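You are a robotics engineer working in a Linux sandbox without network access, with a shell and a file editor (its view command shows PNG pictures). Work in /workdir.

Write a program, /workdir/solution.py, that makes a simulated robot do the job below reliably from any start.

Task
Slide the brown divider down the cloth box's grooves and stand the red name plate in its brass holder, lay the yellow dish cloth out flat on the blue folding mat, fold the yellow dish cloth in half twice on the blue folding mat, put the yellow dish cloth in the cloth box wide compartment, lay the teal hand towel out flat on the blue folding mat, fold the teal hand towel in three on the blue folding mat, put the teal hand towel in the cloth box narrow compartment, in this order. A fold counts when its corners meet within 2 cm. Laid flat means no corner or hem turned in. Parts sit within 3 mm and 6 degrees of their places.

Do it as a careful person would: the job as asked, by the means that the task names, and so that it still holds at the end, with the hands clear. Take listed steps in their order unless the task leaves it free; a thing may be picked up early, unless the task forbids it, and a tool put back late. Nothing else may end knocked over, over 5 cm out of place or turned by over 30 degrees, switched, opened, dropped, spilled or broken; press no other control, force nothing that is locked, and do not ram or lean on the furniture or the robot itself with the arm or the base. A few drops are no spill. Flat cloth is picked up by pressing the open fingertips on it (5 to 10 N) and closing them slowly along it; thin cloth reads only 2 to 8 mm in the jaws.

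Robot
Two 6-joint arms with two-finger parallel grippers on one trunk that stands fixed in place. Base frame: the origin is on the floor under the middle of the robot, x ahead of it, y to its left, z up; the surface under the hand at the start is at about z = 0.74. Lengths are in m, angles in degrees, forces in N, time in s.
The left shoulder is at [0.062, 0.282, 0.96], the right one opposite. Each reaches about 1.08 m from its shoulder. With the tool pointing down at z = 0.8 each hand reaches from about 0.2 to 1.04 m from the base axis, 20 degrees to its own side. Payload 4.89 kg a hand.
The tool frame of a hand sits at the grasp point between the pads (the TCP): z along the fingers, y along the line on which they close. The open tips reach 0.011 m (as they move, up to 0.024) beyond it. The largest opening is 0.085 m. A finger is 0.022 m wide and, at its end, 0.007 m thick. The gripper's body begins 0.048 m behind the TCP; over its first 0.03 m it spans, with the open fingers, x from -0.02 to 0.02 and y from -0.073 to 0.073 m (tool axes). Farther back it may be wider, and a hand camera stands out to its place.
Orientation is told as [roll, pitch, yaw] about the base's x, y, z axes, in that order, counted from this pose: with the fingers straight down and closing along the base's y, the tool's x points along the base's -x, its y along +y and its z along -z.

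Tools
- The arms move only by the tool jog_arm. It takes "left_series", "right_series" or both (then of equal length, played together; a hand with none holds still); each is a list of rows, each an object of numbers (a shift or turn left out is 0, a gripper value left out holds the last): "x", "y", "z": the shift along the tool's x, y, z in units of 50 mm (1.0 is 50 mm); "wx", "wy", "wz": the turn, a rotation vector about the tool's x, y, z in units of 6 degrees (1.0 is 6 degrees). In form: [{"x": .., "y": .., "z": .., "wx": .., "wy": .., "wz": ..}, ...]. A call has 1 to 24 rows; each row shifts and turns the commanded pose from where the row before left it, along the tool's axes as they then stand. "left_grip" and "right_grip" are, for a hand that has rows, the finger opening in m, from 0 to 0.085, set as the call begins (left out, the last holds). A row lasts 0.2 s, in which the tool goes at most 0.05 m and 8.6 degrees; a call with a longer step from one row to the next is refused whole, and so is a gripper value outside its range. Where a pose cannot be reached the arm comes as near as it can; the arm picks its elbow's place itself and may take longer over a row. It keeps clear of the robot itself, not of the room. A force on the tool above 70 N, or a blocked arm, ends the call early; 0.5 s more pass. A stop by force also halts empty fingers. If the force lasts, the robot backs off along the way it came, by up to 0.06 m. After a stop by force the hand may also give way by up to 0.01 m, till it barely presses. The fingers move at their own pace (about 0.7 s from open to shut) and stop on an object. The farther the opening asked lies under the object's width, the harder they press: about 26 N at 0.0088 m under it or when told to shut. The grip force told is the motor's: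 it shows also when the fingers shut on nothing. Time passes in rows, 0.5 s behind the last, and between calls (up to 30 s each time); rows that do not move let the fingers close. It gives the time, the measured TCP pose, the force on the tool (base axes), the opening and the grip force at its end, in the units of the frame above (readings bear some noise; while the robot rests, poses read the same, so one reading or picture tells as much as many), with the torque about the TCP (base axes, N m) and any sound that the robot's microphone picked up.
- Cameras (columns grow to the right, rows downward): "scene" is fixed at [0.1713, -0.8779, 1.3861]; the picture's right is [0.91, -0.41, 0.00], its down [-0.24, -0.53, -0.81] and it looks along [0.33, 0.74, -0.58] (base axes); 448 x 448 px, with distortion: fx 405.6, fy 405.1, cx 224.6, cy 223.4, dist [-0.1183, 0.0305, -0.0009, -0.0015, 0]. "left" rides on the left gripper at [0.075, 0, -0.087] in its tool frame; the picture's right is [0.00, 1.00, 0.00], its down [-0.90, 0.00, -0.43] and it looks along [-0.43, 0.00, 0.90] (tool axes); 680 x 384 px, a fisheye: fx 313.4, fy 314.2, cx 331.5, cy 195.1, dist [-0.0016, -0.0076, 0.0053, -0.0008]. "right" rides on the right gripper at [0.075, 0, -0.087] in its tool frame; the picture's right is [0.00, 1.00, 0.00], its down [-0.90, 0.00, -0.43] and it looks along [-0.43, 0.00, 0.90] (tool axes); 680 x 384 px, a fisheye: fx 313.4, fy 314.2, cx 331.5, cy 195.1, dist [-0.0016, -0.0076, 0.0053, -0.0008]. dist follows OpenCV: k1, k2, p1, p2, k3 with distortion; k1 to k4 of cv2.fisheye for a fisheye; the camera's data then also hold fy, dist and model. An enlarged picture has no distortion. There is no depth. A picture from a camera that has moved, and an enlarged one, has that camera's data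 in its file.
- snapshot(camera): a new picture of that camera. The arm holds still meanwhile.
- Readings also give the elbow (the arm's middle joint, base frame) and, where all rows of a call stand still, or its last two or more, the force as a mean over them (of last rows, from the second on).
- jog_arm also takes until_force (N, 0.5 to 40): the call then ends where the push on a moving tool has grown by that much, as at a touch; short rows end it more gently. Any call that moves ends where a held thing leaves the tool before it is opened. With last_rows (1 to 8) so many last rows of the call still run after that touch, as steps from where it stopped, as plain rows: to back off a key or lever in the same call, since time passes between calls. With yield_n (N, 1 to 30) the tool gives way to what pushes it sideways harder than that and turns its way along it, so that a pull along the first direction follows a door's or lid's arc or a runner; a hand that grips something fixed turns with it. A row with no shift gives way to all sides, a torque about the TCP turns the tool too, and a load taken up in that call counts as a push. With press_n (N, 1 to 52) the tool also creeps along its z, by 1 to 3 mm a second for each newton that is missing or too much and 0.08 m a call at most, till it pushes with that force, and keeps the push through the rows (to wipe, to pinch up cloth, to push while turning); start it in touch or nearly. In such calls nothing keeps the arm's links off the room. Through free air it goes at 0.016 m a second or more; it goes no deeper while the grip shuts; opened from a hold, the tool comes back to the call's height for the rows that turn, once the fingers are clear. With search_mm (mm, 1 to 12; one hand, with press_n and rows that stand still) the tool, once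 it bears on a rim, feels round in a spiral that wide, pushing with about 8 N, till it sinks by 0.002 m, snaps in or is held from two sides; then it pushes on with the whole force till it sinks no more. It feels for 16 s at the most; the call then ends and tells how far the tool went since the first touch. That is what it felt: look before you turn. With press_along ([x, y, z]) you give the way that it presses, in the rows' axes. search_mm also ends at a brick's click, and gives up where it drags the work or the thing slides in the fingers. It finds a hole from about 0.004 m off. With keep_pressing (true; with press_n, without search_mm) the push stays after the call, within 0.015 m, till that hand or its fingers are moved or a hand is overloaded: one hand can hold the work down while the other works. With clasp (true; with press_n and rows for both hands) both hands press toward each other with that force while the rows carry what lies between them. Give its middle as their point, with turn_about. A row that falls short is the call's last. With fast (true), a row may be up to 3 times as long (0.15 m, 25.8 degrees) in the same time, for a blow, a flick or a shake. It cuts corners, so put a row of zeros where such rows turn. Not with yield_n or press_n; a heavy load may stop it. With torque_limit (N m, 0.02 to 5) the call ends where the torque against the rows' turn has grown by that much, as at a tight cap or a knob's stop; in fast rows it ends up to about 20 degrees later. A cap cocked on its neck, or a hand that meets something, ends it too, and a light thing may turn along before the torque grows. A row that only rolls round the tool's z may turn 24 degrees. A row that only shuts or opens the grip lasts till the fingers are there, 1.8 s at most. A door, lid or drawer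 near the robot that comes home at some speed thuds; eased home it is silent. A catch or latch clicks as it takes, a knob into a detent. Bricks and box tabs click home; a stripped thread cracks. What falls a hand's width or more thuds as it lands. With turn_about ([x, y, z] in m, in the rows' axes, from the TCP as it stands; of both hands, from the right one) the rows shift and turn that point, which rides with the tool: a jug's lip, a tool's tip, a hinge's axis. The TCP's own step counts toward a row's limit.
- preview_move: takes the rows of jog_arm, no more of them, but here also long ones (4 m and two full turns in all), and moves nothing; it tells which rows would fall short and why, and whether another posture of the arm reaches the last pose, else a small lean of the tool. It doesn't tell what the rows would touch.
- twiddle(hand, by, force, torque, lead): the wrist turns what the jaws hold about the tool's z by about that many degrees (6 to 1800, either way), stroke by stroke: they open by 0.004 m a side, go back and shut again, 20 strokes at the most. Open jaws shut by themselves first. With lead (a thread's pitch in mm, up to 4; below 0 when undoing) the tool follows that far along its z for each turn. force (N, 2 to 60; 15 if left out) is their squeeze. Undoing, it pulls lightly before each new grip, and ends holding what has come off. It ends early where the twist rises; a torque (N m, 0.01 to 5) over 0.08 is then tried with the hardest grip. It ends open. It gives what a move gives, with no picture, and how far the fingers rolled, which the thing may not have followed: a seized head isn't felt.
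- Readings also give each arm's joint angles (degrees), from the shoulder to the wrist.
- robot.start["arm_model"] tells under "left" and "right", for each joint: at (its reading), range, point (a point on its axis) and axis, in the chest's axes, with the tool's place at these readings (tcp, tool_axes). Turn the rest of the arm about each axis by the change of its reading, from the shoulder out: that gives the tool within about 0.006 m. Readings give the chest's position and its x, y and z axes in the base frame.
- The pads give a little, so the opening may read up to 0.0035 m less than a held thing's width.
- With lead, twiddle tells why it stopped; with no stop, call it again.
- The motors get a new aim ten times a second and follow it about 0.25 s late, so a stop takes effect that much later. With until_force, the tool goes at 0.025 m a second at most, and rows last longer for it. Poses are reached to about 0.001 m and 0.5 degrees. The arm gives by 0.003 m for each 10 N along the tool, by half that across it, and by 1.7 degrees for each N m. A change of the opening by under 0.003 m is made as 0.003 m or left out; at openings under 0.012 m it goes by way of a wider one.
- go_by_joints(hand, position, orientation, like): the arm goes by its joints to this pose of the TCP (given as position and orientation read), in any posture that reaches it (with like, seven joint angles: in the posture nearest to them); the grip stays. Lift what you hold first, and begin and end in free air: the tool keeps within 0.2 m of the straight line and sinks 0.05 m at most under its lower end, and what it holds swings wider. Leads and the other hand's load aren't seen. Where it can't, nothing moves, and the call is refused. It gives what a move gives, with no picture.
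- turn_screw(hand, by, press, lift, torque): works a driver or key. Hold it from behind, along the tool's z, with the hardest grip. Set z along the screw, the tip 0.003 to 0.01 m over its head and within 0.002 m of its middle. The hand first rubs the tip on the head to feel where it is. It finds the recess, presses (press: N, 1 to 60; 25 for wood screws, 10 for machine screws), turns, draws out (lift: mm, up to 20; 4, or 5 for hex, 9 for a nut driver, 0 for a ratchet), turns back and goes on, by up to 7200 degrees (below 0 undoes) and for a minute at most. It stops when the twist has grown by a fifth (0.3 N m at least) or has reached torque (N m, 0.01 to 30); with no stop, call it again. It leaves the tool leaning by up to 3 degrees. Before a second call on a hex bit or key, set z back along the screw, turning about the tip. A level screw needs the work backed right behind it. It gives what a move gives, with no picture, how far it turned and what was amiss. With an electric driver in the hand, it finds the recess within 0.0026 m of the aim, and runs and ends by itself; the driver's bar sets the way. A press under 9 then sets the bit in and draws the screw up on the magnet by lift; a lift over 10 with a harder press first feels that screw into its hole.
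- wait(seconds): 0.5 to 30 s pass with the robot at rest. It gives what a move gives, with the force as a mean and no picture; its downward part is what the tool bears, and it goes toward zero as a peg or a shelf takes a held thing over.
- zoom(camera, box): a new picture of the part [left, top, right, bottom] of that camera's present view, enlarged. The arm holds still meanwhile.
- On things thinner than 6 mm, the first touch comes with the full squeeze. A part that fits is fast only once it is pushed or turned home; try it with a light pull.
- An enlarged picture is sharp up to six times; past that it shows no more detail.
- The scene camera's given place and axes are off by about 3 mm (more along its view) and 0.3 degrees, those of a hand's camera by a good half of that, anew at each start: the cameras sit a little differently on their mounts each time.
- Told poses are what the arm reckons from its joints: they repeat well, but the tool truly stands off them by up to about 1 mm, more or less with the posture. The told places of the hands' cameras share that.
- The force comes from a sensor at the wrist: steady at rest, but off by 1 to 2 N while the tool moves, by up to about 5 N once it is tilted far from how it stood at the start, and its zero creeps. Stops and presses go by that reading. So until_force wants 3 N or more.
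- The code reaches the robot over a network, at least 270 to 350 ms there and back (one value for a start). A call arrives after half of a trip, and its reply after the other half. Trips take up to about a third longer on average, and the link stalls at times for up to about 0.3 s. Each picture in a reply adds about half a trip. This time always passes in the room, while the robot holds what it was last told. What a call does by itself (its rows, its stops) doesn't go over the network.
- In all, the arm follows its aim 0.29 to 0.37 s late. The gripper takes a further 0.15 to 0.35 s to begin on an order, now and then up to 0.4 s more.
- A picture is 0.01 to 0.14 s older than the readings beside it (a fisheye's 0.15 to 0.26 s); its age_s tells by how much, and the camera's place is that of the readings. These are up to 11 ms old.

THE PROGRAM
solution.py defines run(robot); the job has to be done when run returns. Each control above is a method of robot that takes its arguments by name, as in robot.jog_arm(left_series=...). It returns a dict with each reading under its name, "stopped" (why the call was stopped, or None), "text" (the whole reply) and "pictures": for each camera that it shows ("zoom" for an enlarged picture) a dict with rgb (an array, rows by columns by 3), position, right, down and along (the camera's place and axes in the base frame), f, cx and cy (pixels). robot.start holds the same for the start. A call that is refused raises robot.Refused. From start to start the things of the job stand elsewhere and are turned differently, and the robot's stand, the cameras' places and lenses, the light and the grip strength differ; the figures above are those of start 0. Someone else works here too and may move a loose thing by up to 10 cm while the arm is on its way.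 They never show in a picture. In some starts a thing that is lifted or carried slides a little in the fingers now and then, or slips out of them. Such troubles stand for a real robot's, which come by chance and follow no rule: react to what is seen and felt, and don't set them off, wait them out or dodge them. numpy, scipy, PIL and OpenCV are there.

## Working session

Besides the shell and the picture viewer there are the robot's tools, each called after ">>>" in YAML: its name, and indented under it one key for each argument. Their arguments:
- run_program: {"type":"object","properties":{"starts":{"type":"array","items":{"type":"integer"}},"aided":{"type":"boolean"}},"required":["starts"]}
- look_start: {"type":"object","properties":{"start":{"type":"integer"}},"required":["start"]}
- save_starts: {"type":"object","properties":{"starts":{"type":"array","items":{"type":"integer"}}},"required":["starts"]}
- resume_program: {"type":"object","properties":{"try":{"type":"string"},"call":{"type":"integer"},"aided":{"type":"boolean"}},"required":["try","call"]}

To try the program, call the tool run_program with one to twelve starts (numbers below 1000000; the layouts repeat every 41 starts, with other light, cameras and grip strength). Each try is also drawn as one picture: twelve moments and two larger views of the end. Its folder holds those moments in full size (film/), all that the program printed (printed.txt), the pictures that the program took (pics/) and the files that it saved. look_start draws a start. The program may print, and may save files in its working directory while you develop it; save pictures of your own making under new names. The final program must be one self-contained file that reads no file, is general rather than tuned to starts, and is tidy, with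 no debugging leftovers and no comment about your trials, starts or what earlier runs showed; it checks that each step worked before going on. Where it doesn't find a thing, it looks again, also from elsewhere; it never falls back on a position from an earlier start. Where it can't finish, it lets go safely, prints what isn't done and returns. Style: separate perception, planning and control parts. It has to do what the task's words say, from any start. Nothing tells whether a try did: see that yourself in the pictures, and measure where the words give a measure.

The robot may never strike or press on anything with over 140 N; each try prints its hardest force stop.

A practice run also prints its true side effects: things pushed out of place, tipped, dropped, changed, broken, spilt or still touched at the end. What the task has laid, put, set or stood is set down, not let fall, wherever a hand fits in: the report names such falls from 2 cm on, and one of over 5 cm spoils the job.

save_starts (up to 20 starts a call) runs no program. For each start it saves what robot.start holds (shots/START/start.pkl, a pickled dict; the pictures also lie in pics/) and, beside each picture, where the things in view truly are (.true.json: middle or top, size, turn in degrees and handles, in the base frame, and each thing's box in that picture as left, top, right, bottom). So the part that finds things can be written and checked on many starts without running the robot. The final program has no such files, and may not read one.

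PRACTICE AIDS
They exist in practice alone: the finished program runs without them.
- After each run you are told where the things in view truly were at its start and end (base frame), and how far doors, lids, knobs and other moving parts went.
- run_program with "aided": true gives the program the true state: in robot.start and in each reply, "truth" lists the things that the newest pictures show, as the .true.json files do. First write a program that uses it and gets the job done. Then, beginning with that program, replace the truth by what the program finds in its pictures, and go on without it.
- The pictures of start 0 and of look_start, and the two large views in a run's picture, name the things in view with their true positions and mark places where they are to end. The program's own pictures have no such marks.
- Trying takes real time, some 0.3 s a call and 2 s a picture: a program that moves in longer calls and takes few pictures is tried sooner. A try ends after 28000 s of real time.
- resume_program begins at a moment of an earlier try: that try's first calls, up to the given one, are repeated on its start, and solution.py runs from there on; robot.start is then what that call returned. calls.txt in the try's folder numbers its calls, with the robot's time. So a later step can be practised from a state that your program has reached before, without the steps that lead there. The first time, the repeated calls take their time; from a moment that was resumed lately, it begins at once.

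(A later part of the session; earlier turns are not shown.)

View /tmp/m.png

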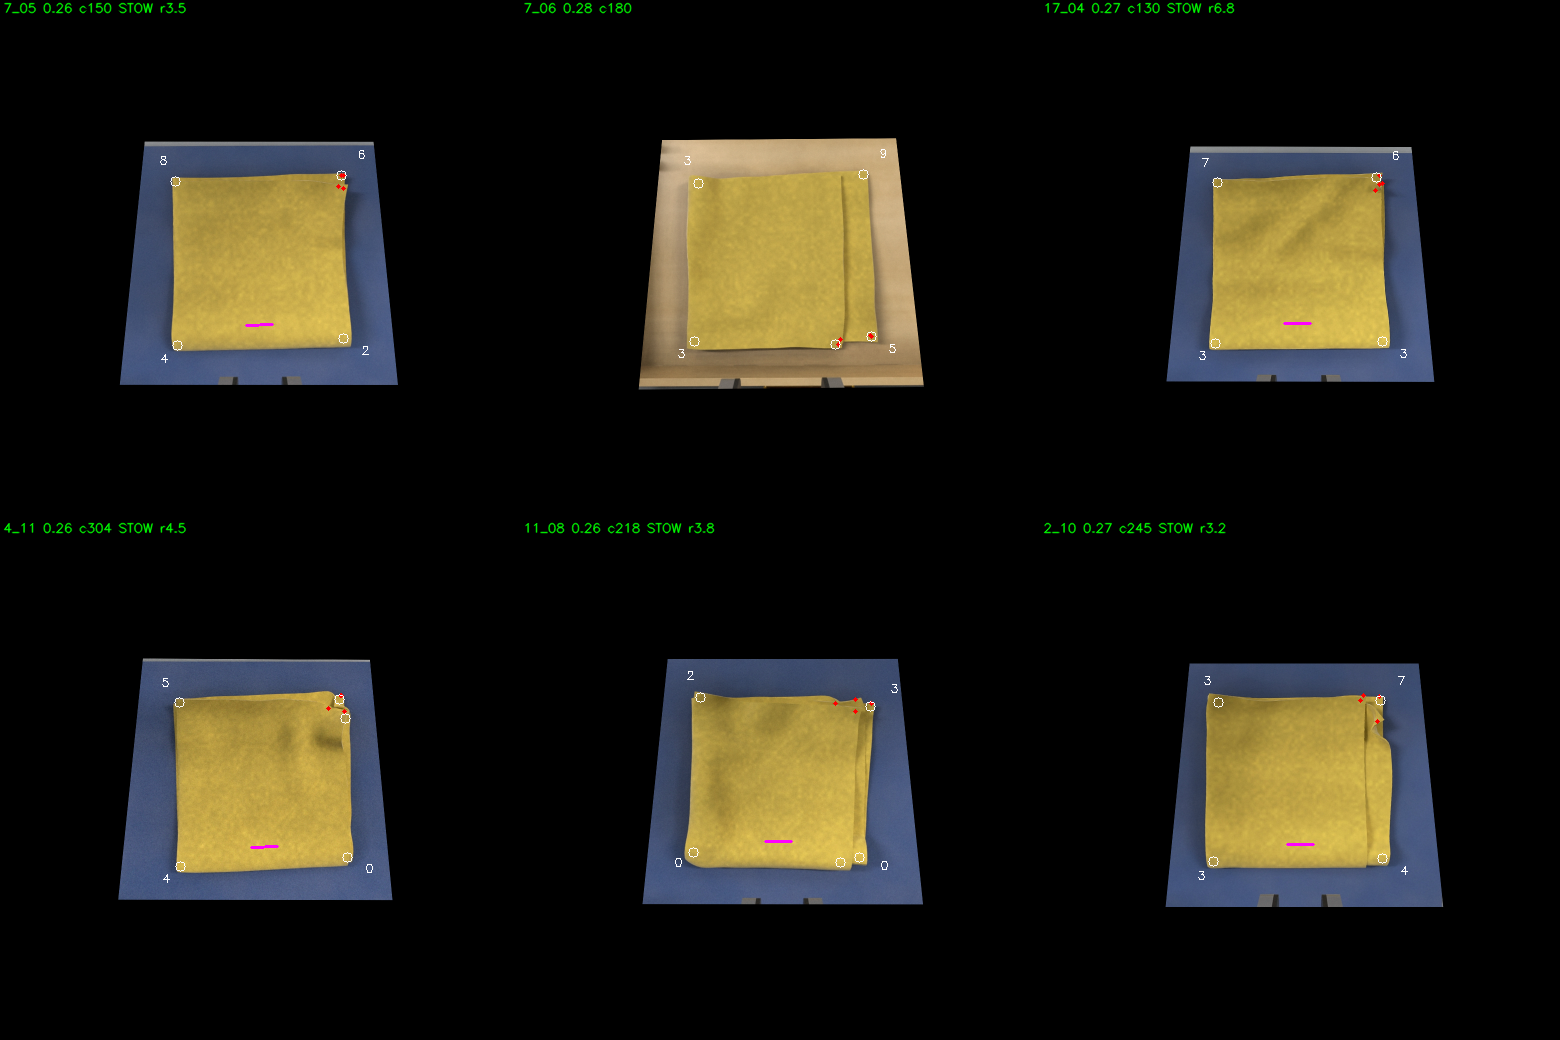

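```bash
cd /workdir && ls dev dev/src_v*; grep -n "stowing\|def drawing_in\|def lifting_in" dev/src_v[123]/*.py | cut -c1-170; grep -ln "HAND_TOWEL" dev/t*.py | xargs grep -n "stow\|drawing\|lifting" | cut -c1-200; ls runs | cut -d_ -f1 | uniq -c | awk '{printf "%s:%s ",$2,$1}'
```

```text
dev:
_keys.py
arch.py
b.sh
base.py
big.py
build.sh
cam.py
cl.py
common.py
corners.py
cstat.py
drape2.py
drape3.py
e1.py
e2.py
e3.py
e4.py
ed.py
ev.py
f2log.py
feas.py
feas2.py
feas3.py
feas4.py
flip2.py
flipfn.py
full.py
hook.py
jl.py
keys.py
lab.py
lib.py
log.py
looks.py
looks2.py
mesh.py
miss.py
mont.py
one.py
op.py
pinches.py
pleats.py
r0.py
r1.py
r2.py
r3.py
r4.py
rec.py
rect.py
rt.py
see.sh
shots.py
show.sh
shuts.py
src_v1
src_v2
src_v3
src_v4
src_v5
stack.py
stowby.py
sumlog.py
t10.py
t11.py
t12.py
t13.py
t14.py
t15.py
t16.py
t17.py
t18.py
t19.py
t2.py
t20.py
t21.py
t22.py
t23.py
t24.py
t25.py
t26.py
t27.py
t28.py
t29.py
t3.py
t30.py
t31.py
t32.py
t33.py
t34.py
t35.py
t36.py
t37.py
t4.py
t5.py
t6.py
t7.py
t8.py
t9.py
t_flat.py
tab.py
tex1.py

dev/src_v1:
00_head.py
10_camera.py
12_mat.py
16_cloth.py
20_plan_arm.py
26_plan_cloth.py
30_control.py
32_cloth_hands.py
42_job_cloth.py

dev/src_v2:
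00_head.py
10_camera.py
11_edges.py
12_mat.py
13_parts.py
16_cloth.py
20_plan_arm.py
22_plan_parts.py
26_plan_cloth.py
30_control.py
31_part_hands.py
32_cloth_hands.py
40_bench.py
41_job_parts.py
42_job_cloth.py

dev/src_v3:
00_head.py
10_camera.py
11_edges.py
12_mat.py
13_parts.py
16_cloth.py
20_plan_arm.py
22_plan_parts.py
26_plan_cloth.py
30_control.py
31_part_hands.py
32_cloth_hands.py
40_bench.py
41_job_parts.py
42_job_cloth.py

dev/src_v4:
00_head.py
10_camera.py
11_edges.py
12_mat.py
13_parts.py
16_cloth.py
20_plan_arm.py
22_plan_parts.py
26_plan_cloth.py
30_control.py
31_part_hands.py
32_cloth_hands.py
40_bench.py
41_job_parts.py
42_job_cloth.py
50_run.py

dev/src_v5:
00_head.py
10_camera.py
11_edges.py
12_mat.py
13_parts.py
16_cloth.py
20_plan_arm.py
22_plan_parts.py
26_plan_cloth.py
30_control.py
31_part_hands.py
32_cloth_hands.py
40_bench.py
41_job_parts.py
42_job_cloth.py
50_run.py
dev/src_v1/26_plan_cloth.py:175:def stowing_by_spine(sheet, spine, compartment):
dev/src_v1/26_plan_cloth.py:187:def stowing_by_ends(sheet, compartment):
dev/src_v2/26_plan_cloth.py:259:def stowing(sheet, side, layers, compartment):
dev/src_v2/26_plan_cloth.py:276:def stowing_crosswise(sheet, side, offsets, compartment):
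dev/src_v3/26_plan_cloth.py:268:def stowing(sheet, side, layers, compartment):
dev/src_v3/26_plan_cloth.py:285:def stowing_crosswise(sheet, side, offsets, compartment):
dev/t10.py:17:            sheet=Sheet(J.shape.outline);k=sheet.side_facing([1,0]);note('stow')
dev/t10.py:29:            J.force=rnd.choice([7.0,12.0]);op=rnd.choice([0.03,0.045]);note('stow F%d o%d'%(J.force,op*1000))
dev/t16.py:19:        sheet=Sheet(J.shape.outline);note('stow')
dev/t16.py:20:        p,t,w=stowing(sheet,sheet.side_facing([-1,0]),4,comp)
dev/t16.py:26:        sheet=Sheet(J.shape.outline);note('stow')
dev/t16.py:27:        p,t,w=stowing(sheet,sheet.side_facing([0,-1]),3,comp)
dev/t17.py:36:        sheet=Sheet(J.shape.outline);note('stow')
dev/t17.py:37:        p,t,w=stowing(sheet,sheet.side_facing([-1,0]),4,comp)
dev/t17.py:42:        sheet=Sheet(J.shape.outline);note('stow')
dev/t17.py:43:        p,t,w=stowing_crosswise(sheet,sheet.side_facing([1,0]),(0.0,) if key%4==1 else (-0.08,0.08),comp)
dev/t33.py:4:    J.look();J.fold();side(J.rig,at_height(J.shape.centre,0.75),0.12);J.stow();side(J.rig,at_height(J.shape.centre,0.75),0.12)
dev/t9.py:21:        J.handle(*stowing_by_spine(sheet,sheet.side_facing([0,-1]),comp))
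dev/t9.py:25:        J.handle(*stowing_by_ends(Sheet(J.shape.outline),comp))
002:1 005:1 006:1 007:4 008:6 009:3 010:1 011:1 012:1 013:1 014:1 015:1 016:1 017:1 018:1 019:1 020:12 021:12 022:1 023:1 024:1 025:1 026:1 027:1 028:1 029:1 030:12 031:12 032:4 033:12 034:8 035:8 036:1 037:1 038:1 039:1 040:1 041:1 042:1 043:1 044:1 045:1 046:1 047:1 048:1 049:1 050:1 051:1 052:1 053:1 054:1 055:1 056:1 057:1 058:1 059:1 060:1 061:1 062:1 063:12 064:1 065:1 066:1 067:1 068:12 
```

```bash
cd /workdir && sed -n 259,275p dev/src_v2/26_plan_cloth.py; cat dev/t16.py | sed -n 20,40p; grep -l "stowing(sheet,sheet.side_facing(\[0,-1\]),3" runs/*/*.py 2>/dev/null | head; ls runs/032_start*/ | head -40; ls -d runs/032*
```

```text
def stowing(sheet, side, layers, compartment):
    """Take a folded cloth by one side, turn that side to the box and draw the cloth in over the wall."""
    pinch = edge_pinch(sheet, side, 0.0, layers)
    tail = (sheet.lengths[side - 1] + sheet.lengths[(side + 1) % 4]) / 2 - EDGE_BITE
    turn = wrap(compartment.yaw + 90.0 - bearing(pinch.across))
    pivot = pinch.point + tail / 2 * pinch.across
    wall = compartment.size[1] / 2
    lined_up = compartment.world([0.0, max(compartment.local(pivot)[1], wall + 0.06 + tail / 2)])
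    track = pinch.poses
    for share in np.linspace(0.0, 1.0, 5):
        xy = pivot + share * (lined_up - pivot) - tail / 2 * direction(bearing(pinch.across) + share * turn)
        track.append(pinch.held(xy, 0.03 + 0.02 * share, share * turn))
    end = max(EDGE_BITE / 2 - tail / 2 - 0.03, EDGE_BITE + 0.002 - wall)
    places = ((wall + 0.03, 0.065), (wall - 0.03, 0.06), (end + 0.03, 0.035), (end, 0.026), (end + 0.012, 0.012))
    return [pinch], [track + [pinch.held(compartment.world([0.0, y]), z, turn) for y, z in places]], -compartment.axes[1]


        p,t,w=stowing(sheet,sheet.side_facing([-1,0]),4,comp)
    else:
        sheet=Sheet(J.shape.outline);note('pleat')
        p,t,w=pleating(sheet,sheet.side_facing([1,0]));J.handle(p,t,0.035*w,0.1);near();note('iron')
        J.stroke(H.iron,[stroke_track(tr[-1].tip[:2]-0.02*w,tr[-1].tip[:2]+0.012*w,MAT_Z+0.009) for tr in t]);near()
        comp=Rect(box.world([-0.0935,0]),np.array([.113,.284]),0.0)
        sheet=Sheet(J.shape.outline);note('stow')
        p,t,w=stowing(sheet,sheet.side_facing([0,-1]),3,comp)
    J.handle(p,t,None,0.1)
    J.look(comp.corners(0.02),BOX_FLOOR_Z);note('dab')
    e=t[0][-1].tip[:2]+0.008*w
    J.stroke(H.iron,[stroke_track(e-0.001*w,e,BOX_FLOOR_Z+0.008)])
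    J.look(comp.corners(0.02),BOX_FLOOR_Z)
runs/030_start0/solution.py
runs/030_start1/solution.py
runs/030_start10/solution.py
runs/030_start12/solution.py
runs/030_start15/solution.py
runs/030_start16/solution.py
runs/030_start2/solution.py
runs/030_start3/solution.py
runs/030_start5/solution.py
runs/030_start7/solution.py
runs/032_start18/:
calls.txt
film
film.png
log.txt
miss080.pkl
miss082.pkl
miss084.pkl
miss086.pkl
miss118.pkl
miss122.pkl
miss124.pkl
miss128.pkl
miss132.pkl
miss134.pkl
miss138.pkl
pics
printed.txt
shot027.jpg
shot056.jpg
solution.py

runs/032_start2/:
calls.txt
film
film.png
log.txt
pics
printed.txt
shot027.jpg
shot062.jpg
solution.py

runs/032_start22/:
calls.txt
film
film.png
log.txt
miss017.pkl
miss021.pkl
runs/032_start18
runs/032_start2
runs/032_start22
runs/032_start5
```

```bash
cd /workdir && python3 dev/sumlog.py runs/063_start* runs/06[0-2]* runs/05[0-9]* | grep -E "^==| t c" | cut -c1-170 | grep -B1 " t c"; cat dev/stowby.py | head -40
```

```text
== runs/063_start13
   (+13) 27 t c587 0.997 [244 247 247 245] sd 4.0  top 10 F3 l4.8/r2.9
   28 t c604 0.367 [89 245 95 242] sd 8.0  top 16 STOW l0.0/r1.9 !FAIL
   29 t c626 0.358 [76 247 99 240] sd 7.0  top 20 l2.4/r4.3
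   30 t c652 0.474 [210 215 158 106] sd 10.0  top 70 UNFOLD r7.2
   31 t c670 0.365 [121 237 68 249] sd 12.0  top 24 l2.9/r2.9
   (+11) 43 t c914 0.989 [243 246 245 243] sd 3.0  top 12 F3 l2.4/r4.8
   44 t c931 0.338 [69 245 99 240] sd 7.0  top 23 STOW l8.4/r2.9
   45 t c957 0.279 [69 225 78 230] sd 8.0  top 41 
--
== runs/063_start18
   (+7) 14 t c398 1.003 [245 246 243 249] sd 2.0  top 14 F3 l2.1/r2.1
   15 t c415 0.321 [83 248 75 246] sd 2.0  top 25 STOW l5.3/r4.4
   16 t c442 0.275 [68 238 69 245] sd 3.0  top 39 
--
== runs/063_start20
   (+10) 19 t c460 1.001 [245 241 246 250] sd 1.0  top 14 F3 l4.8/r3.2
   20 t c478 0.333 [89 243 76 252] sd 8.0  top 24 STOW l5.2/r6.4
   21 t c505 0.275 [71 248 68 237] sd 8.0  top 43 
== runs/063_start21
   (+3) 12 t c349 0.999 [239 247 248 247] sd 3.0  top 14 F3 l2.7/r4.5
   13 t c366 0.341 [75 245 97 244] sd 5.0  top 25 STOW l5.3/r3.5
   14 t c393 0.457 [183 125 122 213] sd 9.0  top 61 UNFOLD r2.5
   15 t c412 0.467 [102 196 182 204] sd 11.0  top 38 l2.5/r3.5
   (+2) 18 t c471 0.980 [238 246 252 238] sd 4.0  top 13 F3 l3.5/r8.0
   19 t c489 0.312 [82 240 76 242] sd 7.0  top 24 STOW l3.2/r3.2
   20 t c517 0.272 [94 238 87 163] sd 5.0  top 38 
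--
== runs/063_start23
   (+3) 3 t c151 0.417 [87 193 168 213] sd 33.0  top 39 CLEAR r2.9
== runs/063_start4
   (+6) 17 t c478 0.992 [245 240 244 249] sd 3.0  top 15 F3 l4.5/r5.1
   18 t c496 0.334 [66 255 96 244] sd 8.0  top 24 STOW l4.0/r6.1
   19 t c524 0.288 [82 261 93 199] sd 21.0  top 42 UNFOLD r9.9
   20 t c543 0.530 [253 213 182 88] sd 5.0  top 26 l2.9/r8.3
   (+3) 24 t c635 0.996 [246 242 248 245] sd 3.0  top 16 F3 l2.4/r4.0
   25 t c652 0.349 [72 247 99 246] sd 7.0  top 20 STOW l8.0/r6.7
   26 t c679 0.340 [211 176 141 432] sd 111.0  top 65 
def stow_by(sheet, side, pinch, compartment, lift=0.06):
    inward=sheet.inward(side)
    turn = wrap(compartment.yaw + 90.0 - bearing(inward))
    arm=pinch.point-sheet.centre
    def at(centre,share): return centre+np.linalg.norm(arm)*direction(bearing(arm)+share*turn)
    wall = compartment.size[1] / 2
    lined_up = compartment.world([0.0, max(compartment.local(sheet.centre)[1], wall + 0.11)])
    track = pinch.poses
    for share in np.linspace(0.0, 1.0, 5):
        track.append(pinch.held(at(sheet.centre+share*(lined_up-sheet.centre),share), 0.02 + 0.02 * share, share * turn))
    places = ((wall + 0.08, lift), (wall + 0.02, lift), (0.0, 0.035), (-0.03, 0.02), (-0.025, 0.012))
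    return [pinch], [track + [pinch.held(at(compartment.world([0.0, y]),1.0), z, turn) for y, z in places]], -compartment.axes[1]
```

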